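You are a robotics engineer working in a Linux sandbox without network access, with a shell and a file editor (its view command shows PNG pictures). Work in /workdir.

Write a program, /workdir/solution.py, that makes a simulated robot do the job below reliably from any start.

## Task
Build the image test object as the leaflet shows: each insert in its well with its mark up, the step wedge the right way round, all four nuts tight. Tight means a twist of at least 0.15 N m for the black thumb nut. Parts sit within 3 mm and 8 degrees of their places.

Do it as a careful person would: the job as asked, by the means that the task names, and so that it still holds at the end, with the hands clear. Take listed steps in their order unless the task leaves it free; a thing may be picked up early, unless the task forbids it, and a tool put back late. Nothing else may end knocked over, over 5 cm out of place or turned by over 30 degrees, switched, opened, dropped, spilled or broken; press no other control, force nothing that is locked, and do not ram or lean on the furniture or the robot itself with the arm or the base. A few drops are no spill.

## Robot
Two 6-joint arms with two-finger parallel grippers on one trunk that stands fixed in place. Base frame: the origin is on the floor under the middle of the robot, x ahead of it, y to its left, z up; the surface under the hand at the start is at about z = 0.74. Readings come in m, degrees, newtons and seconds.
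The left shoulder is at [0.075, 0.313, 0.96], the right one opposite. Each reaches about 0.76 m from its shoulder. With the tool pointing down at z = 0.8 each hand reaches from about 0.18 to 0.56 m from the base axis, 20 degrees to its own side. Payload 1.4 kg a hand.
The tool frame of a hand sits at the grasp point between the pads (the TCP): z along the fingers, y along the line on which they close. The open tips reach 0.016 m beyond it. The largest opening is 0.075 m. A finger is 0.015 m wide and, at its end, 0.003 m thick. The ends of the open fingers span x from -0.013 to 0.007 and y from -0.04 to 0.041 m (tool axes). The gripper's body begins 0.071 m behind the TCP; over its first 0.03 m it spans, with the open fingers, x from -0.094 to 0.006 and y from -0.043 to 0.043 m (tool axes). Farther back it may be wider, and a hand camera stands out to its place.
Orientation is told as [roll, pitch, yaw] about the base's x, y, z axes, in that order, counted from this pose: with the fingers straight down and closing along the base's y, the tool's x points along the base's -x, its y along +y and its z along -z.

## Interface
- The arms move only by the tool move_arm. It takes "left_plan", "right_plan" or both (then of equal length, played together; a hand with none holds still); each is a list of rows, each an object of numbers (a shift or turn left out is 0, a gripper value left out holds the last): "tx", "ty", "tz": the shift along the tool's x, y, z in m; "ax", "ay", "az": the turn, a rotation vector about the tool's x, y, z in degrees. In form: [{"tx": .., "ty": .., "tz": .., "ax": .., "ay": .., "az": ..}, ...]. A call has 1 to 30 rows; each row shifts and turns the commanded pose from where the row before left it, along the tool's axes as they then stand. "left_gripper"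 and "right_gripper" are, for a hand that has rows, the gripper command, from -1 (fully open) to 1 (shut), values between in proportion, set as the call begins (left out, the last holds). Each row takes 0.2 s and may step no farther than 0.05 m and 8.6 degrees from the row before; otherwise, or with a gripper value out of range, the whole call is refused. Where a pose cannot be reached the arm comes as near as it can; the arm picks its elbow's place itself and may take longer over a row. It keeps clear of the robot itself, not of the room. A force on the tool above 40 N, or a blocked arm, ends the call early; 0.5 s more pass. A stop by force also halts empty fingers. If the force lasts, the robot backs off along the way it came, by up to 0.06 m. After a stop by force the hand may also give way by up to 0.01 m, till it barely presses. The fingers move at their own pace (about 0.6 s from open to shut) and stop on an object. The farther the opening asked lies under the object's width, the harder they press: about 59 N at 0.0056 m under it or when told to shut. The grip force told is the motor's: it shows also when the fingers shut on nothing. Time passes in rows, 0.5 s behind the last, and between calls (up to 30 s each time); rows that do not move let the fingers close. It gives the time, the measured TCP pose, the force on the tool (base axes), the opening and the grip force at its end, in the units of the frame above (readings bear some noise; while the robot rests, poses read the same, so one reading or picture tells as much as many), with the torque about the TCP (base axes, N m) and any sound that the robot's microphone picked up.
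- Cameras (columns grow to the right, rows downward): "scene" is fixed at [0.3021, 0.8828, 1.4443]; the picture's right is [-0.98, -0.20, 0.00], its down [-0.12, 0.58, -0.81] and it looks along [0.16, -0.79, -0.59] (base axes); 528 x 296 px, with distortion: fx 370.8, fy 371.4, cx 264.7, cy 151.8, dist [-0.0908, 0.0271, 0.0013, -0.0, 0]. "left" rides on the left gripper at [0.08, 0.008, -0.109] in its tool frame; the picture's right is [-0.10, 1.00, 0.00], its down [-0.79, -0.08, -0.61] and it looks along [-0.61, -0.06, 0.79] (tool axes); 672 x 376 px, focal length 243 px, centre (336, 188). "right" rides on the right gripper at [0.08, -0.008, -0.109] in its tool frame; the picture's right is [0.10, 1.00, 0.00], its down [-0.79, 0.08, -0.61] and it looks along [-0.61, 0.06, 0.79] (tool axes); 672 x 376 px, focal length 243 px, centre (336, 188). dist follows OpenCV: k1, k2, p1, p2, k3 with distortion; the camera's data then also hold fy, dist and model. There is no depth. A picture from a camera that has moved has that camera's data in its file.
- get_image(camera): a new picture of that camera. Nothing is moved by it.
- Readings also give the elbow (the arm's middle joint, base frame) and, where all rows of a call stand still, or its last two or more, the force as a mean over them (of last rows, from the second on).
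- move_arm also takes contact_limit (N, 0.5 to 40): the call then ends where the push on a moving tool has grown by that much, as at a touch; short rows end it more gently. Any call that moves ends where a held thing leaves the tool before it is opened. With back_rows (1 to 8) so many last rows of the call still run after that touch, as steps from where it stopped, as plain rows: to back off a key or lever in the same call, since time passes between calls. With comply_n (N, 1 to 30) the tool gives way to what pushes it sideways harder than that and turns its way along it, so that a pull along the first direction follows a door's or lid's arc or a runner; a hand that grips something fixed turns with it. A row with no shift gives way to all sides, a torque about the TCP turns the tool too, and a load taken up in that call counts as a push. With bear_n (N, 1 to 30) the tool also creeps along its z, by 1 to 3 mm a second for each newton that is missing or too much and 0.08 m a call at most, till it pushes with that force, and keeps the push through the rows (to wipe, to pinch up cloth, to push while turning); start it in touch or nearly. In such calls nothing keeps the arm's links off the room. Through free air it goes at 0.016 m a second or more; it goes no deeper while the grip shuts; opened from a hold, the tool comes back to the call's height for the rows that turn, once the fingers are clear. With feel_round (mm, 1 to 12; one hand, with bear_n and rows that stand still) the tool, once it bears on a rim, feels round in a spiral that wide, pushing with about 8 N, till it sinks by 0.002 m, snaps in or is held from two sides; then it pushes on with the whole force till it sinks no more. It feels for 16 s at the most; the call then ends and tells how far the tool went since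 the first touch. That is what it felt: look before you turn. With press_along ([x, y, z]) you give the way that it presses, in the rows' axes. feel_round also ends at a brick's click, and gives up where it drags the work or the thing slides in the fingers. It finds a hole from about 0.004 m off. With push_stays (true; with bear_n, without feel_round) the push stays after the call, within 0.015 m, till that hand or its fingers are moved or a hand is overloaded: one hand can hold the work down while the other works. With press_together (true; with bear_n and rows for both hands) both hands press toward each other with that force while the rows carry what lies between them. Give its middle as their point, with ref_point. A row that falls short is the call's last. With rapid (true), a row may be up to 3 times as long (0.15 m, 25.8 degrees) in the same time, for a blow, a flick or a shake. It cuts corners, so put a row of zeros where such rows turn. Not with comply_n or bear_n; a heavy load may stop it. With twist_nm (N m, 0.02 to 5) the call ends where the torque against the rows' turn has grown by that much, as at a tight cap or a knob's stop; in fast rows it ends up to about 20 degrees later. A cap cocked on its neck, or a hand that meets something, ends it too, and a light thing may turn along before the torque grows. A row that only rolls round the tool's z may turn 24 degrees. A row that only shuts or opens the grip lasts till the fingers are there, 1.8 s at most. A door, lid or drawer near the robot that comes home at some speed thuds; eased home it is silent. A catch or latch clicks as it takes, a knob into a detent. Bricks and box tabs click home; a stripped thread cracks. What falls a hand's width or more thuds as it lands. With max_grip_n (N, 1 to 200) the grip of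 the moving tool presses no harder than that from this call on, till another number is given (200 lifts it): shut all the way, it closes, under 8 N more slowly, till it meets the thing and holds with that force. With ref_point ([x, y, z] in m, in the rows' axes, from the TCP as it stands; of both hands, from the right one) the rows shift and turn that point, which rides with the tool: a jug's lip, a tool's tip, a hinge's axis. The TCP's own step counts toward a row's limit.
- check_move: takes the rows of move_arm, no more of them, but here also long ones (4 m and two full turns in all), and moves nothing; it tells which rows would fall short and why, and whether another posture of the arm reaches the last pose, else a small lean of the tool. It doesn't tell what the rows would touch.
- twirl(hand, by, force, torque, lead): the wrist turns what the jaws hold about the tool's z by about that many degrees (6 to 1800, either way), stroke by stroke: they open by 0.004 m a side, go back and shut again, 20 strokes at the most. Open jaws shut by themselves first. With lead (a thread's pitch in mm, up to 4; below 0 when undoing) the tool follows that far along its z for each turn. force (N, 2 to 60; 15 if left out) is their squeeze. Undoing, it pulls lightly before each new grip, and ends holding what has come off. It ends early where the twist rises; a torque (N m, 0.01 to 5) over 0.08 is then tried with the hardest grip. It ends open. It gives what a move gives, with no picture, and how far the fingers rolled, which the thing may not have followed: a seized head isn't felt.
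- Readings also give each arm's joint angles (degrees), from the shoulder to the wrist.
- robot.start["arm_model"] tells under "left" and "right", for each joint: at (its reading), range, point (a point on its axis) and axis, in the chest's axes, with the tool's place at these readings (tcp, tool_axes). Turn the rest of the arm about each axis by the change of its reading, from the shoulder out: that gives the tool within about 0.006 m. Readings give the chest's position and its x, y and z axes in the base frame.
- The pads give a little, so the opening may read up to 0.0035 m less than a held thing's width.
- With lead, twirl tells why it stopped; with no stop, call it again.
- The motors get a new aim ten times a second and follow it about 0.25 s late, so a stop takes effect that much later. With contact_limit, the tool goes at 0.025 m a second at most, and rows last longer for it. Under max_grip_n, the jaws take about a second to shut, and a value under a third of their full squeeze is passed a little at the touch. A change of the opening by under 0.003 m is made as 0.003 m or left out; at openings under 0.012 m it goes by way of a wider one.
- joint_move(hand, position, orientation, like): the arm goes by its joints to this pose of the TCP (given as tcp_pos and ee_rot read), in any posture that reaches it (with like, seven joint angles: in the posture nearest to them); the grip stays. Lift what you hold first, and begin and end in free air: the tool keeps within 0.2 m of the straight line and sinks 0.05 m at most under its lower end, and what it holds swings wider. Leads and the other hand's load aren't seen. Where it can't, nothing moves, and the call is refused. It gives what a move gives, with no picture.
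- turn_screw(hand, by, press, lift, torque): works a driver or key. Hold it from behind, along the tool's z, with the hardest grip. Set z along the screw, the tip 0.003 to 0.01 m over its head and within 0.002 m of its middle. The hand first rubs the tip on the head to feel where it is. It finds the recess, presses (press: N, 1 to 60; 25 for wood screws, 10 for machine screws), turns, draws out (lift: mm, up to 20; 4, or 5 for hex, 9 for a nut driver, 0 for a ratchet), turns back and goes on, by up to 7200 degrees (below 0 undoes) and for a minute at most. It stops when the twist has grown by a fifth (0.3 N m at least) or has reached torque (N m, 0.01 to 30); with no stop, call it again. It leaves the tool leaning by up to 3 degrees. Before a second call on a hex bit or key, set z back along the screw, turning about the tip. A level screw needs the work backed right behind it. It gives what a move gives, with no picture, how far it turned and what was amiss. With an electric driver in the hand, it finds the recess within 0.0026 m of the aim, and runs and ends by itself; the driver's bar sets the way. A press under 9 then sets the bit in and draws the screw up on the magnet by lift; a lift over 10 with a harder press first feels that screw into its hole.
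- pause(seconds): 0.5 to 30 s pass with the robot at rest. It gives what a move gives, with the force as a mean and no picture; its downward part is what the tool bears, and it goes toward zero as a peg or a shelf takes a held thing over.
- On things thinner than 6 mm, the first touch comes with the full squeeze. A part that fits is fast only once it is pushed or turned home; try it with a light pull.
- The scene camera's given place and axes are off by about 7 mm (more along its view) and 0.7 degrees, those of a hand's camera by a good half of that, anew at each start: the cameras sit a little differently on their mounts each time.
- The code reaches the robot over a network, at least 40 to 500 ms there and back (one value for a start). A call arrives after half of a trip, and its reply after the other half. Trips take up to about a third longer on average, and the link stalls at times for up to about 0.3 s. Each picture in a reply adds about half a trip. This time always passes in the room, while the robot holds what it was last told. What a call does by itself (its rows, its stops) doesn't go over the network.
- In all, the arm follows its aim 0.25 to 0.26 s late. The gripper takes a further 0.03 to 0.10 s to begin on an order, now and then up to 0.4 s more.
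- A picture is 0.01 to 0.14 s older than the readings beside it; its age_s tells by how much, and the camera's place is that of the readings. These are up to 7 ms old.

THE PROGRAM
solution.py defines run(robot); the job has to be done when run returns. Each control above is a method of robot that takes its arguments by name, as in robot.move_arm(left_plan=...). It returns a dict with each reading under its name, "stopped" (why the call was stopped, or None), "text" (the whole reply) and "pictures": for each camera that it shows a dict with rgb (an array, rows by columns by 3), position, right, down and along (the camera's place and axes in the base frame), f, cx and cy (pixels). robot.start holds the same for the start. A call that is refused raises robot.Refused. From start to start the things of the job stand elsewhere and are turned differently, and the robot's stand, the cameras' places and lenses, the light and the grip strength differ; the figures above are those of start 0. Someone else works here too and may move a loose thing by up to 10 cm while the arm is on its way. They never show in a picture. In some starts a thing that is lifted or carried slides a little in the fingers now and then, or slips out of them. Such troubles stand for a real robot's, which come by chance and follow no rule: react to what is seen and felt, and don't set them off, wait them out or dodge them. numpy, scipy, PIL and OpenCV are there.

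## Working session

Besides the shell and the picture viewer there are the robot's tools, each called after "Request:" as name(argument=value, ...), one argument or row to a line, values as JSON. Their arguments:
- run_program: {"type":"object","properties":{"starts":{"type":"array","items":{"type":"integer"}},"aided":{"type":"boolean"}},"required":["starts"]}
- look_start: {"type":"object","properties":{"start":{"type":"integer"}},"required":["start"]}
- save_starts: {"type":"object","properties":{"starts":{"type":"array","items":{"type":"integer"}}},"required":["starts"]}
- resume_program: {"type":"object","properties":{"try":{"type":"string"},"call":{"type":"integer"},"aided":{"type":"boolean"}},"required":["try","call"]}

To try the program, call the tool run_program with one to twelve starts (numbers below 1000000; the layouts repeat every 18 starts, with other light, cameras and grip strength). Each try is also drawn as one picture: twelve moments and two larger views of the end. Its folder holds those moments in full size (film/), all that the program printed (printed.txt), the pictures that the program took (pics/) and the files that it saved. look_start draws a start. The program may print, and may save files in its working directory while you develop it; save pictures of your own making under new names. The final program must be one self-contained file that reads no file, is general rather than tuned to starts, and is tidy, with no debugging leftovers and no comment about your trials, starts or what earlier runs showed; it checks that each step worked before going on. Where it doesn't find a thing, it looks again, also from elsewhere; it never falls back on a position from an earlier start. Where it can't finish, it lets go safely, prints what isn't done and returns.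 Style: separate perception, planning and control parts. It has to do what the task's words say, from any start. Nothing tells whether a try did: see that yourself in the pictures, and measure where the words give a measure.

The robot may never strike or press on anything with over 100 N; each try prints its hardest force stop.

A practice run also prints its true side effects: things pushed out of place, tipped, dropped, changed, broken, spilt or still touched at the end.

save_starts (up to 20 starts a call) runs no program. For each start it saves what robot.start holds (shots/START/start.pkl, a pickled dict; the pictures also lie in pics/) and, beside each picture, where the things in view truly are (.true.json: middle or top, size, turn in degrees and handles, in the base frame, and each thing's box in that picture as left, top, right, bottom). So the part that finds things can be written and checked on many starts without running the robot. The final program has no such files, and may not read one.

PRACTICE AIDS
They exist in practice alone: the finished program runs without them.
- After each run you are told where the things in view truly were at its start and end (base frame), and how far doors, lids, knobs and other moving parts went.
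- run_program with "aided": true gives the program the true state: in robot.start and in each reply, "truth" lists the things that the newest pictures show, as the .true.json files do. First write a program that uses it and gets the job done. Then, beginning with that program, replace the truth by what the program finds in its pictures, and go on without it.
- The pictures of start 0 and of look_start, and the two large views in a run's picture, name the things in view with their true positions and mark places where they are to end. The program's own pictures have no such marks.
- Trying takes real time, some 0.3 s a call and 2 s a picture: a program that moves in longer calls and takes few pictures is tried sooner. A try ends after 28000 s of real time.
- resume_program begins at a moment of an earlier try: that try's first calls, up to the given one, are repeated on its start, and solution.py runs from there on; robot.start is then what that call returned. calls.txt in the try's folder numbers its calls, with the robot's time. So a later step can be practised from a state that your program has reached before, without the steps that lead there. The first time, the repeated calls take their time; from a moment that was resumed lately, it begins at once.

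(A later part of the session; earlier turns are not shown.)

```bash
cd /workdir && cat src/head.txt src/a_geom.py src/b_edges.py src/c_plate.py
```

```text
"""Builds the image test object as its leaflet shows.

Both arms calibrate themselves on the pink plate and map the table with their hand cameras. One of
them slides the plate within reach. Then the parts go on in the leaflet's order: nine inserts, the
step wedge, four spacers, the cover, four thumb nuts and the plug. Each part is looked at before it
is taken, in the fingers, and in its seat; a part that has moved, slipped or fallen is sought anew.

The file has three parts after the geometry that they share: perception, planning and control.
"""

import contextlib
import copy
import functools
import itertools
import math

import cv2
import numpy as np
from scipy.linalg import block_diag
from scipy.optimize import least_squares
from scipy.spatial.distance import cdist

# ----------------------------------------------------------------------------
# Geometry and kinematics (metres, degrees, 4x4 poses)
# ----------------------------------------------------------------------------

UP = np.array([0.0, 0.0, 1.0])
TOOL_DOWN = np.diag([-1.0, 1.0, -1.0])
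JOINTS = [0, 1, 3, 4, 5, 6]


def turn(vector):
    """Rotation matrix of a rotation vector in degrees."""
    return cv2.Rodrigues(np.radians(np.asarray(vector, float)))[0]


def turn_of(matrix):
    """Rotation vector, in degrees, of a rotation matrix."""
    skew = 0.5 * np.array([matrix[2, 1] - matrix[1, 2], matrix[0, 2] - matrix[2, 0],
                           matrix[1, 0] - matrix[0, 1]])
    sine, cosine = np.linalg.norm(skew), 0.5 * (np.trace(matrix) - 1)
    if cosine < -0.9:
        return np.degrees(cv2.Rodrigues(np.ascontiguousarray(matrix))[0].ravel())
    return np.degrees(skew * (math.atan2(sine, cosine) / sine if sine > 1e-9 else 1.0))


def pose(position=(0, 0, 0), rotation=None):
    out = np.eye(4)
    out[:3, 3] = position
    if rotation is not None:
        out[:3, :3] = rotation
    return out


def flat_pose(x, y, z, yaw):
    return pose((x, y, z), turn((0, 0, yaw)))


def tool_pose(position, yaw=0.0, tilt=0.0):
    """Fingers down, camera looking along yaw, finger tips swung forward by tilt."""
    return pose(position, turn((0, 0, yaw)) @ turn((0, -tilt, 0)) @ TOOL_DOWN)


def lying_pose(position, yaw):
    """A frame whose z lies level and points along yaw."""
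    return pose(position, turn((0, 0, yaw)) @ turn((0, 90, 0)))


def overturned(frame):
    return frame @ pose(rotation=turn((180, 0, 0)))


def levelled(frame, height):
    return flat_pose(*frame[:2, 3], height, yaw_of(frame))


def spun(frame, angle):
    """The frame turned about its own z."""
    return frame @ flat_pose(0, 0, 0, angle)


def inverse(frame):
    return pose(-frame[:3, :3].T @ frame[:3, 3], frame[:3, :3].T)


def apply(frame, points):
    return np.asarray(points, float) @ frame[:3, :3].T + frame[:3, 3]


def shifted(frame, shift):
    return pose(frame[:3, 3] + shift, frame[:3, :3])


def nudged(frame, step):
    """The frame shifted by step[:3] and turned about its own origin by step[3:]."""
    return pose(frame[:3, 3] + step[:3], turn(step[3:6]) @ frame[:3, :3])


def difference(goal, frame):
    """The step that nudges frame onto goal."""
    return np.r_[goal[:3, 3] - frame[:3, 3], turn_of(goal[:3, :3] @ frame[:3, :3].T)]


def yaw_of(frame):
    return math.degrees(math.atan2(frame[1, 0], frame[0, 0]))


def lean_of(frame):
    return math.degrees(math.acos(np.clip(frame[2, 2], -1, 1)))


def apart(one, other):
    """The distance between two frames, seen from above."""
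    return np.linalg.norm(one[:2, 3] - other[:2, 3])


def bearing(vector):
    return math.degrees(math.atan2(vector[1], vector[0]))


def heading(yaw):
    return np.array([math.cos(math.radians(yaw)), math.sin(math.radians(yaw)), 0.0])


def wrap(angle, period=360.0):
    return (angle + period / 2) % period - period / 2


def unit(vector):
    return vector / np.maximum(np.linalg.norm(vector, axis=-1, keepdims=True), 1e-12)


def orthonormal(matrix):
    left, _, right = np.linalg.svd(matrix)
    return left @ right


def box(*axes):
    return np.array(list(itertools.product(*axes)))


def filled(corners, spacing=0.007):
    """Points all through a solid whose eight corners are in the order that box gives."""
    points = corners.reshape(2, 2, 2, 3)
    for axis in range(3):
        first, last = np.moveaxis(points, axis, 0)
        count = math.ceil(np.linalg.norm(last - first, axis=-1).max() / spacing) + 1
        points = np.linspace(first, last, count, axis=axis)
    return points.reshape(-1, 3)


class Chain:
    """The arm as its motors read it."""

    def __init__(self, start, hand):
        model = start["arm_model"][hand]
        chest = pose(start["chest position"], orthonormal(np.array(start["chest axes"]).T))
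        self.zero = np.array(model["at"])[JOINTS]
        self.limits = np.array(model["range"])[JOINTS]
        self.points = apply(chest, np.array(model["point"])[JOINTS])
        self.axes = unit(np.array(model["axis"])[JOINTS]) @ chest[:3, :3].T
        self.tool = chest @ pose(model["tcp"], orthonormal(np.array(model["tool_axes"]).T))
        self.twists = np.zeros((6, 4, 4))
        for twist, axis, point in zip(self.twists, self.axes, self.points):
            twist[:3, :3] = np.cross(np.eye(3), axis)
            twist[:3, 3] = np.cross(point, axis)
        self.twists2 = self.twists @ self.twists

    def links(self, joints):
        angles = np.radians(joints - self.zero)[:, None, None]
        frames = np.eye(4) + np.sin(angles) * self.twists + (1 - np.cos(angles)) * self.twists2
        for i in range(1, 6):
            frames[i] = frames[i - 1] @ frames[i]
        return frames

    def forward(self, joints):
        return self.links(joints)[5] @ self.tool

    def jacobian(self, joints):
        """Tool pose and its shift (m) and turn (degrees) for a degree of each joint."""
        frames = self.links(joints)
        tool = frames[5] @ self.tool
        axes = np.einsum("ijk,ik->ij", frames[:, :3, :3], self.axes)
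        points = np.einsum("ijk,ik->ij", frames[:, :3, :3], self.points) + frames[:, :3, 3]
        levers = np.radians(tool[:3, 3] - points)
        shifts = axes[:, [1, 2, 0]] * levers[:, [2, 0, 1]] - axes[:, [2, 0, 1]] * levers[:, [1, 2, 0]]
        return tool, np.vstack([shifts.T, axes.T])

    def solve(self, goal, seed):
        """Joint angles for a tool pose, near the seed; None where there are none."""
        weights = np.array([200.0, 200, 200, 1, 1, 1])
        joints = np.array(seed, float)
        for _ in range(16):
            tool, jacobian = self.jacobian(joints)
            error = difference(goal, tool) * weights
            if np.abs(error).max() < 1e-3:
                return joints
            jacobian = jacobian * weights[:, None]
            step = np.linalg.solve(jacobian.T @ jacobian + 1e-4 * np.eye(6), jacobian.T @ error)
            joints += step * min(1.0, 20 / np.abs(step).max())
            joints[2] = max(joints[2], 15.0)
        return None
from a_geom import *
# ----------------------------------------------------------------------------
# Perception: pictures, and fitting known shapes to their edges
# ----------------------------------------------------------------------------

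GAMMA = 2.6
FAINT = 0.04
EDGE_BIAS = 0.15
WHITE, BLACK, ANY = np.full(3, 1 / 3), np.full(3, -1 / 3), np.zeros(3)


class View:
    """A picture in linear light, with the pose of its camera."""

    def __init__(self, picture, camera, gains=(1, 1, 1)):
        linear = (picture["rgb"].astype(np.float32) / 255) ** GAMMA * np.float32(gains)
        self.image = cv2.GaussianBlur(linear, (0, 0), 0.7)
        self.camera = camera
        self.focal = picture["f"]
        self.centre = np.array([picture["cx"], picture["cy"]]) - 0.5
        self.hidden = np.zeros(linear.shape[:2], np.uint8)

    @property
    def eye(self):
        return self.camera[:3, 3]

    def project(self, points):
        local = (points - self.eye) @ self.camera[:3, :3]
        return local[..., :2] / np.maximum(local[..., 2:], 1e-3) * self.focal + self.centre

    def rays(self, pixels):
        flat = (np.asarray(pixels, float) - self.centre) / self.focal
        return np.concatenate([flat, np.ones(flat.shape[:-1] + (1,))], -1) @ self.camera[:3, :3].T

    def on_level(self, pixels, height):
        rays = self.rays(pixels)
        return self.eye + rays * ((height - self.eye[2]) / np.minimum(rays[..., 2:], -1e-3))

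    def without(self, solids, margin):
        """The same view with convex solids, each given by its corners, counted as hiding it."""
        mask = np.zeros_like(self.hidden)
        for corners in solids:
            corners = corners[(corners - self.eye) @ self.camera[:3, 2] > 0.02]
            if len(corners) > 2:
                hull = cv2.convexHull(np.round(self.project(corners)).astype(np.int32))
                cv2.fillConvexPoly(mask, hull, 1)
        view = copy.copy(self)
        view.hidden = self.hidden | cv2.dilate(mask, np.ones((2 * margin + 1,) * 2, np.uint8))
        return view

    def from_above(self, grid):
        """Colours at a grid of points; not a number where they are out of sight."""
        pixels = self.project(grid)
        colours = sample(self.image, pixels)
        colours[sample(self.hidden, pixels, 1) > 0] = np.nan
        return colours


def level_grid(centre, half, cell, height):
    steps = np.arange(-round(half / cell), round(half / cell) + 1) * cell
    x, y = np.meshgrid(steps + centre[0], steps + centre[1])
    return np.dstack([x, y, np.full_like(x, height)])


def sample(image, pixels, outside=np.nan):
    grid = pixels.reshape(-1, pixels.shape[-2], 2).astype(np.float32)
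    values = cv2.remap(image, grid, None, cv2.INTER_LINEAR, borderMode=cv2.BORDER_CONSTANT,
                       borderValue=(outside,) * 4)
    return values.reshape(pixels.shape[:-1] + image.shape[2:])


def edges(points, along, outward, colour):
    """Rows of edge points: place, direction, outward side, and the colour that drops outward.

    A colour of zeros stands for a change of any kind.
    """
    return np.hstack(np.broadcast_arrays(np.atleast_2d(points), along, outward, colour))


def spokes(count):
    angles = (np.arange(count) + 0.5) * 2 * math.pi / count
    return np.c_[np.cos(angles), np.sin(angles), np.zeros(count)]


def circle_edges(centre, radius, colour, count=32):
    out = spokes(count)
    return edges(np.array(centre) + radius * out, np.cross(UP, out), out, colour)


def line_edges(start, end, outward, colour, spacing=0.003):
    start, end = np.array(start, float), np.array(end, float)
    count = max(1, round(np.linalg.norm(end - start) / spacing))
    steps = (np.arange(count)[:, None] + 0.5) / count
    return edges(start + steps * (end - start), unit(end - start), outward, colour)


def rectangle_edges(centre, half_x, half_y, colour, spacing=0.004):
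    rows = []
    for sign in (1, -1):
        for out, along in (((sign * half_x, 0, 0), (0, half_y - 0.002, 0)),
                           ((0, sign * half_y, 0), (half_x - 0.002, 0, 0))):
            middle = np.add(centre, out)
            rows.append(line_edges(middle - along, middle + along, unit(np.array(out)), colour,
                                   spacing))
    return np.vstack(rows)


def cylinder_edges(eye, radius, bottom, top, fillet, colour, count=40):
    """The outline of an upright cylinder with rounded rims, as seen from eye."""
    out, rows = spokes(count), []
    facing = out @ eye > radius
    for height, side in ((bottom + fillet, -1), (top - fillet, 1)):
        rim = circle_edges(height * UP, radius - fillet, colour, count)
        rise = eye[2] - height
        rim[:, :3] += fillet * unit(out * rise - np.outer(out @ eye - radius, UP)) * np.sign(rise)
        rows.append(rim[facing == (side * rise < 0)])
    distance = math.hypot(*eye[:2])
    for sign in (1, -1) if distance > 1.2 * radius else ():
        out = heading(bearing(eye) + sign * math.degrees(math.acos(radius / distance)))
        rows.append(line_edges(radius * out + bottom * UP, radius * out + top * UP, out, colour, 0.002))
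    return np.vstack(rows)


def crossing(eye, points, radius, bottom, top):
    """Whether the lines from eye through some points meet an upright cylinder."""
    sight = eye - points
    slope = sight[:, :2] / (sight[:, 2:] + 1e-9)
    rise = -(points[:, :2] * slope).sum(1) / (np.square(slope).sum(1) + 1e-9)
    rise = np.clip(rise, bottom - points[:, 2], top - points[:, 2])
    return np.linalg.norm(points[:, :2] + slope * rise[:, None], axis=1) < radius


class EdgeMatch:
    """Where the edges of a shape at a given pose are found in one view."""

    def __init__(self, view, shape, frame, reach):
        rows = shape(apply(inverse(frame), view.eye))
        points = apply(frame, rows[:, :3])
        pixels = view.project(points)
        keep = sample(view.hidden, pixels[None], 1)[0] == 0
        keep &= (points - view.eye) @ view.camera[:3, 2] > 0.03
        self.view, self.share = view, keep.mean()
        rows, points, pixels = rows[keep], points[keep], pixels[keep]
        self.local, self.normals, self.found = rows[:, :3], pixels, pixels
        self.strength = np.zeros(len(rows))
        if not len(rows):
            return
        along = view.project(points + 1e-4 * rows[:, 3:6] @ frame[:3, :3].T) - pixels
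        out = view.project(points + 1e-4 * rows[:, 6:9] @ frame[:3, :3].T) - pixels
        normals = unit(along[:, ::-1] * (1, -1))
        normals *= np.where((normals * out).sum(1) < 0, -1, 1)[:, None]
        offsets = np.arange(-reach - 1, reach + 1.01, 0.5)
        profiles = sample(view.image, pixels[:, None] + offsets[:, None] * normals[:, None])
        drops = np.nan_to_num(profiles[:, :-2] - profiles[:, 2:])
        colours = rows[:, 9:12]
        drops = np.where(colours.any(1)[:, None], np.einsum("nsc,nc->ns", drops, colours),
                         np.linalg.norm(drops, axis=2) / math.sqrt(3))
        offsets = offsets[1:-1]
        best = 1 + np.argmax((drops * np.exp(-0.5 * (offsets / reach) ** 2))[:, 1:-1], 1)
        index = np.arange(len(rows))
        before, peak, after = (drops[index, best + k] for k in (-1, 0, 1))
        bend = np.minimum(before - 2 * peak + after, -1e-9)
        shift = offsets[best] + np.clip(0.25 * (before - after) / bend, -0.5, 0.5)
        level = np.nan_to_num(profiles[index, best + 1].mean(1), nan=1.0)
        valid = (peak >= before) & (peak >= after) & np.isfinite(profiles).all((1, 2))
        self.strength = np.where(valid, peak / (level + 0.01), 0)
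        self.normals, self.found = normals, pixels + shift[:, None] * normals

    def misses(self, frame):
        """Distances in pixels from the found edges, and their slopes for a nudge of the frame."""
        view = self.view
        points = apply(frame, self.local)
        local = (points - view.eye) @ view.camera[:3, :3]
        flat = local[:, :2] / local[:, 2:]
        misses = ((flat * view.focal + view.centre - self.found) * self.normals).sum(1)
        slope = np.c_[self.normals, -(self.normals * flat).sum(1)] * view.focal / local[:, 2:]
        slope = slope @ view.camera[:3, :3].T
        return misses, np.c_[slope, np.radians(np.cross(points - frame[:3, 3], slope))]


class Fit:
    """The pose of a shape that best explains its edges in some views.

    spread holds the standard deviations of the guess (three shifts, three turns), in the axes
    of `axes`. support counts the edge points that agree with the result, and quality is their
    share of all that should show. All edges may seem shifted outward alike, by about EDGE_BIAS px.
    """

    def __init__(self, views, shape, guess, spread, reaches=(6, 4, 2.5, 2), start=None, axes=np.eye(3)):
        basis = np.kron(np.eye(2), axes)
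        prior = block_diag(basis @ np.diag(1 / np.square(spread)) @ basis.T, EDGE_BIAS ** -2)
        self.pose = guess if start is None else start
        for reach in reaches:
            matches = [EdgeMatch(view, shape, self.pose, reach) for view in views]
            trust = np.clip(np.concatenate([m.strength for m in matches]) / FAINT - 0.5, 0, 1)
            for scale in (0.5 * reach, 0.3 * reach, 0.2 * reach, 0.2 * reach):
                misses, slopes = map(np.concatenate, zip(*(m.misses(self.pose) for m in matches)))
                slopes = np.c_[slopes, np.ones(len(slopes))]
                weights = trust / (1 + (misses / scale) ** 2) / (0.3 + 0.1 * reach) ** 2
                information = slopes.T @ (slopes * weights[:, None]) + prior
                pull = prior[:, :6] @ difference(guess, self.pose) - slopes.T @ (weights * misses)
                self.pose = nudged(self.pose, np.linalg.solve(information, pull))
        self.matches, self.misses = matches, misses
        self.agree = trust * (np.abs(misses) < 0.8)
        self.support = self.agree.sum()
        self.quality = self.support / max(len(misses), 1)
        self.deviation = np.sqrt(np.diag(np.linalg.inv(information)))[:6]
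from b_edges import *
# ----------------------------------------------------------------------------
# Perception: the pink plate (+x toward its slot, +y away from its chest wall side)
# ----------------------------------------------------------------------------

TABLE = 0.74
PLATE_TOP = 0.76
PLATE_HALF = np.array([0.1, 0.0675])
PLATE_CORNERS = box(*np.outer(PLATE_HALF, (-1, 1)), (0,))
WELL_RADIUS, WELL_DEPTH = 0.0115, 0.01
WELLS = {(column, row): (-0.016 + 0.038 * column, 0.038 * row) for column in (-1, 0, 1) for row in (-1, 0, 1)}
SLOT, SLOT_HALF = (0.05925, 0.0), (0.00875, 0.03675)
STUDS = [(-0.086, -0.054), (0.086, 0.054), (-0.086, 0.054), (0.086, -0.054)]
STUD_RADIUS, STUD_HEIGHT = 0.003, 0.031
TABLE_COLOUR = np.array([0.72, 1.3, 0.98])
WORK_CENTRE = np.array([0.45, 0.0, PLATE_TOP])
PINK = (1, -0.3, 0)


def plate_shift(one, other):
    """How far the corners of the plate move between two poses."""
    return np.linalg.norm(apply(one, PLATE_CORNERS) - apply(other, PLATE_CORNERS), axis=1).max()


def colour_gains(view):
    """White balance that gives the bare table its usual colour."""
    colours = view.from_above(level_grid(WORK_CENTRE - (0.1, 0, 0), 0.2, 0.005, TABLE))
    colours = colours[np.isfinite(colours).all(2)] + 1e-3
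    shares = colours / colours.mean(1, keepdims=True)
    greenness = shares[:, 1] - shares[:, 0]
    return np.float32(TABLE_COLOUR / np.median(shares[greenness >= np.percentile(greenness, 60)], 0))


def plate_shape(seats):
    """Edges of the plate's face and of the tops of the parts in these seats, where nothing hides them."""
    hollows = np.vstack([circle_edges((*well, 0), WELL_RADIUS, PINK, 24) for well in WELLS.values()]
                        + [rectangle_edges((*SLOT, 0), *SLOT_HALF, PINK)])
    hollows[:, 6:9] *= -1
    rows = np.vstack([hollows, rectangle_edges((0, 0, 0), *PLATE_HALF, PINK)]
                     + [seat.kind.top + np.r_[seat.frame[:3, 3], np.zeros(9)] for seat in seats])
    posts = np.array([(x, y, STUD_RADIUS, STUD_HEIGHT) for x, y in STUDS]
                     + [post for seat in seats for post in seat.kind.posts(seat.frame)])
    offset, rise = posts[:, :2] - rows[:, None, :2], posts[:, 3] - rows[:, 2:3]

    def shape(eye):
        sight = eye - rows[:, :3]
        slope = (sight[:, :2] / sight[:, 2:])[:, None]
        height = np.clip((offset * slope).sum(2) / (np.square(slope).sum(2) + 1e-9), 0, rise)
        gaps = np.linalg.norm(offset - slope * height[..., None], axis=2) - posts[:, 2]
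        return rows[((gaps > 0.0015) | (rise < 0.002)).all(1)]
    return shape


def plate_template(cell, yaw, scale):
    x, y, _ = np.moveaxis(level_grid((0, 0), 0.135, cell, 0) @ turn((0, 0, yaw)) / scale, 2, 0)
    beyond = np.maximum(np.abs(x) - PLATE_HALF[0], np.abs(y) - PLATE_HALF[1])
    template = np.select([beyond < 0, beyond < 0.014], [1.0, -1.0])
    for well in WELLS.values():
        template[np.hypot(x - well[0], y - well[1]) < WELL_RADIUS] = -2
    template[(np.abs(x - SLOT[0]) < SLOT_HALF[0]) & (np.abs(y) < SLOT_HALF[1])] = -2
    return np.float32(template / scale)


def guesses_by_colour(view, centre, distance):
    """The likeliest poses of the bare plate within some distance of centre. The view's pose may be rough."""
    cell = 0.003
    grid = level_grid(centre, distance + 0.135, cell, PLATE_TOP)
    red, green, blue = np.moveaxis(view.from_above(grid), 2, 0)
    pink = np.nan_to_num(np.tanh(((red - green) / (red + green + 0.01) - 0.07) / 0.06))
    pink[blue < 0.2 * red] = -1
    found = []
    for yaw, scale in itertools.product(range(0, 360, 6), (0.9, 1.0, 1.1)):
        template = plate_template(cell, yaw, scale)
        _, score, _, (column, row) = cv2.minMaxLoc(cv2.matchTemplate(pink, template, cv2.TM_CCORR))
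        middle = grid[row + len(template) // 2, column + len(template) // 2]
        found.append((score, flat_pose(*(view.eye + (middle - view.eye) / scale), yaw)))
    guesses = [guess for _, guess in sorted(found, key=lambda entry: -entry[0])[:4]]
    return guesses + [spun(guesses[0], 180)]


def edge_slants(colours):
    """For each cell a complex number: near 1 in size on an edge, with twice the angle of the edge's normal."""
    north, east = np.gradient(np.log(colours + 0.01), axis=(0, 1))
    slants = np.nan_to_num(((east + 1j * north) ** 2).sum(2))
    return slants / (np.abs(slants) + 0.02)


def guesses_by_edges(view, seats, plate, distance):
    """The likeliest poses of the plate within some distance of where it lay, also where the cover dims its colour."""
    cell, margin = 0.003, 42
    rows = plate_shape(seats)(UP)[::2]
    layers = {z: edge_slants(view.from_above(level_grid(plate[:3, 3], distance + margin * cell, cell, PLATE_TOP + z)))
              for z in set(rows[:, 2])}
    size, found = len(layers[0]) - 2 * margin, []
    for yaw in yaw_of(plate) + np.arange(-75, 76, 3):
        corners = np.round(rows[:, :3] @ turn((0, 0, yaw)).T / cell).astype(int) + margin
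        slants = np.complex64((rows[:, 6:9] @ turn((0, 0, yaw)).T @ (1, -1j, 0)) ** 2)
        votes = sum(slant * layers[z][y:y + size, x:x + size] for (x, y, _), z, slant in zip(corners, rows[:, 2], slants))
        _, score, _, place = cv2.minMaxLoc(np.float32(votes.real))
        found.append((score, flat_pose(*(plate[:2, 3] + cell * (np.array(place) - size // 2)), PLATE_TOP, yaw)))
    return [guess for _, guess in sorted(found, key=lambda entry: -entry[0])[:6]]


def fit_plate(view, seats, guesses, spread, least):
    """The best fit of the plate from some guesses; None if fewer than so many edge points show."""
    shape = plate_shape(seats)
    best = max((Fit([view], shape, guess, spread, (9, 7, 5, 4, 3, 2.5, 2, 2)) for guess in guesses),
               key=lambda fit: fit.support)
    return best if best.support > least and best.quality > 0.55 else None
```

```bash
cd /workdir && cat src/d_parts.py
```

```text
from c_plate import *
# ----------------------------------------------------------------------------
# Perception: the kinds of loose part
# ----------------------------------------------------------------------------

TRAY_FLOOR = 0.744
CELL = 0.0015
GREY_HUE, TABLE_HUE = (0.32, 0.355, 0.325), TABLE_COLOUR / 3


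def likeness(colours, hue, tolerance):
    """How like a hue some colours are, whatever their brightness; 0 where out of sight."""
    shares = (colours + 5e-4) / (colours + 5e-4).sum(-1, keepdims=True)
    return np.nan_to_num(np.exp(-(np.linalg.norm(shares - np.float32(hue), axis=-1) / tolerance) ** 4))


def prominence(light):
    """The logarithm of each cell's brightness over that of its surroundings."""
    levels = 40 * np.log(np.nan_to_num(light, nan=0.15) / 0.002 + 1)
    return (levels - cv2.medianBlur(np.uint8(np.minimum(levels, 255)), 41)) / 40


def disc(size):
    return cv2.getStructuringElement(cv2.MORPH_ELLIPSE, (size, size))


def whiteness(colours):
    return likeness(colours, GREY_HUE, 0.09) * np.clip(prominence(colours.min(2)) / 0.8, 0, 1)


def blackness(colours):
    """Dark spots, without thin lines such as the shadow of a rim."""
    dark = likeness(colours, GREY_HUE, 0.18) * np.clip(-prominence(colours.max(2)) / 1.3, 0, 1)
    return cv2.morphologyEx(dark, cv2.MORPH_OPEN, disc(11))


def peaks(score, least, most=14):
    """Cells whose score is the highest of their neighbourhood, best first."""
    rows, columns = np.nonzero((score == cv2.dilate(score, np.ones((15, 15), np.uint8))) & (score > least))
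    return sorted(zip(rows, columns), key=lambda cell: -score[cell])[:most]


def ring_edges(centre, outer, inner, count):
    hole = circle_edges(centre, inner, BLACK, round(count * inner / outer) + 4)
    return np.vstack([circle_edges(centre, outer, WHITE, count), hole])


def floor_height(view, point):
    """The height of the tray or the table near a point, by the colour around it."""
    around = view.from_above((point * (1, 1, 0) + TRAY_FLOOR * UP + 0.024 * spokes(24))[None])
    grey, green = (likeness(around, hue, 0.06).sum() for hue in (GREY_HUE, TABLE_HUE))
    return TRAY_FLOOR if grey >= green else TABLE


class Kind:
    """What all kinds share. A part's frame is at half its height, with z up as it stands.

    symmetry is the turn after which it looks the same (0: any), width what the fingers span,
    grip how far over its foot they end, sway how far it may tip between them, balance how far
    along its y its weight lies, and top holds the edges that show once it is seated.
    """

    symmetry, weight, balance, sway, hue = 0, 0.0, 0.0, 2.0, GREY_HUE
    top = np.zeros((0, 12))

    def __init__(self, name, width, height, grip):
        self.name, self.width, self.height, self.grip = name, width, height, grip

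    @property
    def span(self):
        """How far the part reaches from its middle."""
        return np.linalg.norm(self.corners[:, :2], axis=1).max()

    def resting(self, frame, floor):
        return shifted(frame, UP * (floor - apply(frame, self.corners)[:, 2].min()))

    def settled(self, frame):
        """The pose into which the part rocks when it is let go."""
        if abs(frame[2, 2]) < 0.7:
            return lying_pose(frame[:3, 3], bearing(frame[:3, 2]))
        upright = flat_pose(*frame[:3, 3], yaw_of(frame))
        return upright if frame[2, 2] > 0 else overturned(upright)

    def takes(self, yaws):
        """Whether a hand at these yaws to the part can take it."""
        return np.ones(len(yaws), bool)

    def posts(self, frame):
        """Upright cylinders (x, y, radius, top) that hide what the part hides."""
        return []

    def with_mark(self, view, frame):
        """The frame turned to where the part's mark points."""
        return frame

    def turned_like(self, frame, other):
        """The frame, turned as near to the other as the part's symmetry allows."""
        angle = yaw_of(inverse(frame) @ other) * (max(lean_of(frame), lean_of(other)) < 45)
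        return spun(frame, angle - (wrap(angle, self.symmetry) if self.symmetry else 0))

    def rivals(self, frame):
        """Poses that one view alone may confuse with this one."""
        return []

    def lodgings(self, depth):
        """Poses, from that of its seat, in which the part may stay on its way in."""
        return [pose(rise * UP) for rise in np.arange(0, depth + 0.002, 0.004)]


class Round(Kind):
    """A cylinder, perhaps with a bore. contrast is how it differs from the ground."""

    neck = 0.0

    def __init__(self, name, radius, height, grip, hue, contrast, bore=0.0, fillet=0.0006):
        super().__init__(name, 2 * radius, height, grip)
        self.radius, self.hue, self.contrast, self.bore, self.fillet = radius, hue, np.array(contrast), bore, fillet
        self.white = hue == GREY_HUE and self.contrast.sum() > 0
        self.corners = np.vstack([radius * spokes(12) + end * UP * height / 2 for end in (-1, 1)])
        self.bulk = self.corners

    def outline(self, eye):
        half = self.height / 2
        return cylinder_edges(eye, self.radius, -half, half, self.fillet, ANY if self.white else self.contrast)

    def shape(self, eye):
        half, rows = self.height / 2, [self.outline(eye)]
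        if abs(eye[2]) - half > 0.25 * np.linalg.norm(eye):
            face = (0, 0, math.copysign(half, eye[2]))
            if eye[2] > 0 and len(self.top):
                rows = [rows[0][rows[0][:, 2] < half - self.fillet], self.top]
            if self.white:
                rows.append(circle_edges(face, self.radius, ANY, 24)[spokes(24) @ eye > self.radius])
            if self.bore:
                rows.append(circle_edges(face, self.bore, BLACK, 12))
        return np.vstack(rows)

    def patches(self, eye):
        """Points of the surface that face the eye, and their hues."""
        around, sight = spokes(24), unit(eye)
        side = [self.radius * out + UP * (self.neck / 2 + (self.height - self.neck) * share)
                for out in around[around @ sight > 0.35] for share in (-0.25, 0, 0.25)]
        end = [0.6 * self.radius * out + UP * math.copysign(self.height / 2, eye[2])
               for out in around if abs(sight[2]) > 0.35]
        end_hue = GREY_HUE if len(self.top) and eye[2] > 0 else self.hue
        return np.array(side + end), np.array([self.hue] * len(side) + [end_hue] * len(end))

    def blocks(self, frame):
        """The room that the part takes, as rows of x, y, yaw, half sizes, rounding and top."""
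        axis, top = frame[:3, 2], apply(frame, self.corners)[:, 2].max()
        return [(*frame[:2, 3], bearing(axis), self.height / 2 * math.hypot(*axis[:2]), 0, self.radius, top)]

    @property
    def reversible(self):
        return not (self.neck or len(self.top))

    def rivals(self, frame):
        return [frame, overturned(frame)] if 25 < lean_of(frame) < 155 and not self.reversible else []

    def posts(self, frame):
        return [(*frame[:2, 3], self.radius, frame[2, 3] + self.height / 2)]

    def guesses(self, view, centre, distance, deck):
        """For each spot that looks like this kind: poses that stand, that have fallen, and that lean on something."""
        rise = self.height * (0.4 if len(self.top) else 0.8)
        grid = level_grid(centre, distance, CELL, (deck or TRAY_FLOOR) + rise)
        colours = view.from_above(grid)
        evidence = (whiteness(colours) if self.white else blackness(colours) if self.hue == GREY_HUE
                    else likeness(colours, self.hue, 0.19))
        for cell in peaks(cv2.GaussianBlur(evidence, (0, 0), 0.7 * self.radius / CELL), 0.13):
            pixel = view.project(grid[cell])
            floor = deck or floor_height(view, view.on_level(pixel, TRAY_FLOOR + 0.008))
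            spot = view.on_level(pixel, floor + rise) * (1, 1, 0)
            away = 0.005 * unit((spot - view.eye) * (1, 1, 0))
            standing = [pose(spot + k * away + UP * (floor + self.height / 2)) for k in (0, 1, -1, 2, -2)]
            middle = view.on_level(pixel, floor + self.radius)
            fallen = [lying_pose(middle, yaw) for yaw in range(0, 180 if self.reversible else 360, 30)]
            leaning = [frame @ pose(rotation=turn((0, tip, 0))) @ pose(shift * UP)
                       for frame in fallen for tip, shift in box((-60, -30, 30, 60), (0, 0.005))]
            yield standing, fallen + ([] if self.reversible else [overturned(frame) for frame in standing]), leaning


class Nut(Round):
    """A thumb nut: a wide head on a thin neck."""

    neck, neck_radius = 0.005, 0.007

    def outline(self, eye):
        half = self.height / 2
        head, neck = (self.radius, self.neck - half, half), (self.neck_radius, -half, self.neck - half)
        outlines = [cylinder_edges(eye, *head, self.fillet, BLACK), cylinder_edges(eye, *neck, self.fillet, BLACK, 24)]
        return np.vstack([rows[~crossing(eye, rows[:, :3], *other)] for rows, other in zip(outlines, (neck, head))])


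class Insert(Round):
    """An insert. The dark mark on its white label repeats so many times a turn, first at mark_yaw."""

    def __init__(self, name, hue, contrast, repeats=0, mark_yaw=0):
        super().__init__(name, 0.011, 0.028, 0.014, hue, contrast, fillet=0.0012)
        self.repeats, self.mark_yaw, self.symmetry = repeats, mark_yaw, repeats and 360 // repeats
        self.top = circle_edges((0, 0, self.height / 2 - 0.0007), 0.0083, -self.contrast, 24)

    def with_mark(self, view, frame):
        if not self.repeats:
            return frame
        label = level_grid((0, 0), 0.0075, 0.0003, self.height / 2)
        light = sample(view.image, view.project(apply(frame, label)), 0).sum(2) + 1e-6
        ink = 1 - light / cv2.morphologyEx(light, cv2.MORPH_CLOSE, disc(15))
        spots = label @ (1, 1j, 0)
        wave = ink * np.exp(1j * self.repeats * np.angle(spots) - ((np.abs(spots) - 0.0045) / 0.0018) ** 2)
        return spun(frame, np.degrees(np.angle(wave.sum())) / self.repeats - self.mark_yaw)


class Wedge(Kind):
    """The step wedge, with its high end toward its +y."""

    symmetry, weight, balance, sway = 360, 0.6, 0.004, 4.0
    treads = [(0.0144 * (step - 2), 0.002 + 0.003 * step) for step in range(5)]
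    corners = box((-0.008, 0.008), (-0.036, 0.036), (-0.014, 0.014)) - np.outer([0, 1, 0, 0] * 2, 0.012 * UP)
    bulk = filled(corners)
    top = np.vstack([line_edges((side * 0.008, y - 0.006, z), (side * 0.008, y + 0.006, z), (side, 0, 0), ANY, 0.002)
                     for (y, z), side in itertools.product(treads, (1, -1))])

    def takes(self, yaws):
        return yaws % 180 == 90

    def rivals(self, frame):
        return [spun(frame, flip) @ pose((0, 0.0144 * steps, 0)) for flip in (0, 180) for steps in range(-2, 3)]

    def lodgings(self, depth):
        return super().lodgings(depth) + [pose((0, end * shift, depth / 2), turn((8 * end, 0, 0)))
                                          for end in (1, -1) for shift in (0.002, 0.004, 0.006, 0.008)]

    def shape(self, eye):
        def across(y, z, side, colour):
            return line_edges((-0.006, y, z), (0.006, y, z), (0, side, 0), colour, 0.002)

        rows = [self.top, across(-0.036, 0.002, -1, ANY), across(0.036, 0.014, 1, ANY)]
        if abs(eye[1]) > 0.05:
            rows.append(across(math.copysign(0.036, eye[1]), -0.014, np.sign(eye[1]), ANY))
        for y, z in self.treads[1:]:
            if y - 0.0072 - eye[1] > 0.2 * np.linalg.norm(eye):
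                rows += [across(y - 0.0072, z, -1, WHITE), across(y - 0.0072, z - 0.003, 1, WHITE)]
        return np.vstack(rows)

    def patches(self, eye):
        points = np.array([(x, y, z) for y, z in self.treads for x in (-0.004, 0.004)])
        return points, np.array([self.hue] * len(points))

    def blocks(self, frame):
        return [(*frame[:2, 3], bearing(frame[:3, 1]), 0.036, 0.008 + 0.006 * abs(frame[2, 0]), 0,
                 apply(frame, self.corners)[:, 2].max())]

    def posts(self, frame):
        return [(x, y, 0.008, z) for x, y, z in apply(frame, [(0, y, z) for y, z in self.treads])]

    def guesses(self, view, centre, distance, deck):
        grid = level_grid(centre, distance + 0.05, CELL, (deck or TRAY_FLOOR) + 0.022)
        evidence = whiteness(view.from_above(grid)) ** 0.5
        yaws, scores = range(0, 180, 10), []
        for yaw in yaws:
            x, y, _ = np.moveaxis(np.abs(level_grid((0, 0), 0.048, CELL, 0) @ turn((0, 0, yaw))), 2, 0)
            bar = (x < 0.008) & (y < 0.036)
            rim = (x < 0.016) & (y < 0.046) & ~bar
            scores.append(cv2.filter2D(evidence, -1, np.float32(bar / bar.sum() - rim / rim.sum())))
        for cell in peaks(np.max(scores, 0), 0.2, 4):
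            floor = deck or floor_height(view, grid[cell])
            middle = view.on_level(view.project(grid[cell]), floor + 0.022) - 0.008 * UP
            yaw = yaws[np.argmax([score[cell] for score in scores])]
            yield [[flat_pose(*middle, yaw + spin) for spin in (0, 8, -8, 180, 188, 172)]]


class Cover(Kind):
    """The clear cover, which shows only by the white rims of its holes and of its collar."""

    symmetry, weight, sheet = 180, 1.9, 0.006
    holes = np.array([(x, y, -0.0035) for x, y in STUDS])
    corners = box(*np.outer(PLATE_HALF, (-1, 1)), (-0.0095, -0.0035))
    bulk = filled(corners, 0.008)
    top = np.vstack([ring_edges(hole, 0.0083, 0.0037, 16) for hole in holes]
                    + [ring_edges((0, 0, 0.0095), 0.018, 0.013, 20)])

    def takes(self, yaws):
        """Only so do the rims of two holes show while it is held."""
        return np.abs(wrap(yaws - 90, 180)) < 45

    def shape(self, eye):
        return self.top

    def patches(self, eye):
        points = np.vstack([hole + 0.006 * spokes(6) for hole in self.holes])
        return points, np.array([self.hue] * len(points))

    def blocks(self, frame):
        x, y, z = frame[:3, 3]
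        return [(x, y, yaw_of(frame), *PLATE_HALF, 0, z - 0.0035), (x, y, 0, 0, 0, 0.018, z + 0.0095)]

    def posts(self, frame):
        return [(*frame[:2, 3], 0.018, frame[2, 3] + self.height / 2)]

    def guesses(self, view, centre, distance, deck):
        grid = level_grid(centre, distance + 0.12, CELL, (deck or TRAY_FLOOR) + self.sheet)
        evidence = whiteness(view.from_above(grid))
        score = cv2.GaussianBlur(evidence, (0, 0), 0.006 / CELL) - cv2.GaussianBlur(evidence, (0, 0), 0.012 / CELL)
        spots = np.array([grid[cell] for cell in peaks(score, 0.08, 24)]).reshape(-1, 3)
        found = []
        for first, second in itertools.permutations(spots, 2):
            for one, other in itertools.combinations(self.holes[:3], 2):
                if abs(np.linalg.norm(second - first) / np.linalg.norm(other - one) - 1) < 0.05:
                    frame = flat_pose(0, 0, 0, bearing(second - first) - bearing(other - one))
                    frame = shifted(frame, (first + second) / 2 - apply(frame, (one + other) / 2))
                    collar = view.on_level(view.project(apply(frame, 0.0095 * UP)), grid[0, 0, 2])
                    marks = np.vstack([apply(frame, self.holes), collar + 0.0155 * spokes(6)])
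                    cells = (marks - grid[0, 0])[None, :, :2] / CELL
                    holes, rim = sample(score, cells[:, :4], 0), sample(evidence, cells[:, 4:], 0)
                    found.append((np.minimum(holes, 0.15).sum() + 0.3 * rim.mean(), frame))
        yield [[frame for _, frame in sorted(found, key=lambda entry: -entry[0])[:6]]]


BLUE = Insert("blue insert", (0.04, 0.21, 0.75), (-0.6, -0.4, 0), repeats=2, mark_yaw=45)
YELLOW = Insert("yellow insert", (0.6, 0.39, 0.01), (0.25, 0.25, -1), repeats=5)
GREEN = Insert("green insert", (0.05, 0.78, 0.17), (-0.5, 0, -0.5))
SPACER = Round("spacer", 0.008, 0.018, 0.006, GREY_HUE, WHITE, bore=0.0034)
NUT = Nut("nut", 0.0122, 0.014, 0.0045, GREY_HUE, BLACK, bore=0.003)
PLUG = Round("red plug", 0.012, 0.022, 0.0135, (0.87, 0.07, 0.06), (0, -0.6, -0.4), fillet=0.002)
WEDGE = Wedge("step wedge", 0.016, 0.028, 0.013)
COVER = Cover("cover", 0.036, 0.019, 0.0085)
KINDS = [BLUE, YELLOW, GREEN, PLUG, COVER, WEDGE, NUT, SPACER]


class Sighting:
    """A kind of part fitted to a view from a guess, and how well its edges and colours agree.

    Only what lies above a height in the part's frame is taken to show.
    """

    def __init__(self, view, kind, guess, spread, above=-1.0, **options):
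        def shape(eye):
            rows = kind.shape(eye)
            return rows[rows[:, 2] > above]

        fit = Fit([view], shape, guess, spread, **options)
        self.view, self.kind, self.quality = view, kind, fit.quality
        self.pose = kind.with_mark(view, fit.pose) if lean_of(fit.pose) < 20 else fit.pose
        self.share = fit.matches[0].share
        points, hues = kind.patches(apply(inverse(fit.pose), view.eye))
        colours = view.from_above(apply(fit.pose, points)[None])[0]
        seen = np.isfinite(colours).all(1) & (points[:, 2] > above)
        tolerance = {WEDGE: 0.1, COVER: 0.1, SPACER: 0.15}.get(kind, 0.22)
        self.colour = likeness(colours[seen], hues[seen], tolerance).sum() / max(seen.sum(), 1)
        self.score = self.colour * (fit.support - 0.5 * (len(fit.misses) - fit.support))
        self.good = self.quality > 0.55 and self.colour > 0.7 and self.share > 0.45
        self.range = np.linalg.norm(fit.pose[:3, 3] - view.eye)


def best_sighting(view, kind, guesses, spread, **options):
    sightings = [Sighting(view, kind, guess, spread, **options) for guess in guesses]
    return max(sightings, key=lambda sighting: (sighting.good, sighting.score), default=None)


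def detect(view, kind, centre, distance, fallen, deck=None):
    """All good sightings of a kind within about that distance of centre: on the ground, or at a deck's height."""
    spreads = [[0.006, 0.006, 0.002, 0.3, 0.3, 6], [0.006, 0.006, 0.002, 0.3, 0.3, 20], [0.006] * 3 + [15, 15, 20]]
    found, qualities = [], (0, 0.7, 0.8 if kind.hue == GREY_HUE else 0.68)
    for groups in kind.guesses(view, centre, distance, deck):
        best = None
        for guesses, spread, least in zip(groups if fallen else groups[:1], spreads, qualities):
            other = best_sighting(view, kind, guesses, spread)
            if other and other.good and other.quality > least and (not best or other.score > best.score):
                best = other
            if best and best.quality > 0.85:
                break
        found += [best] if best else []
    return found
```

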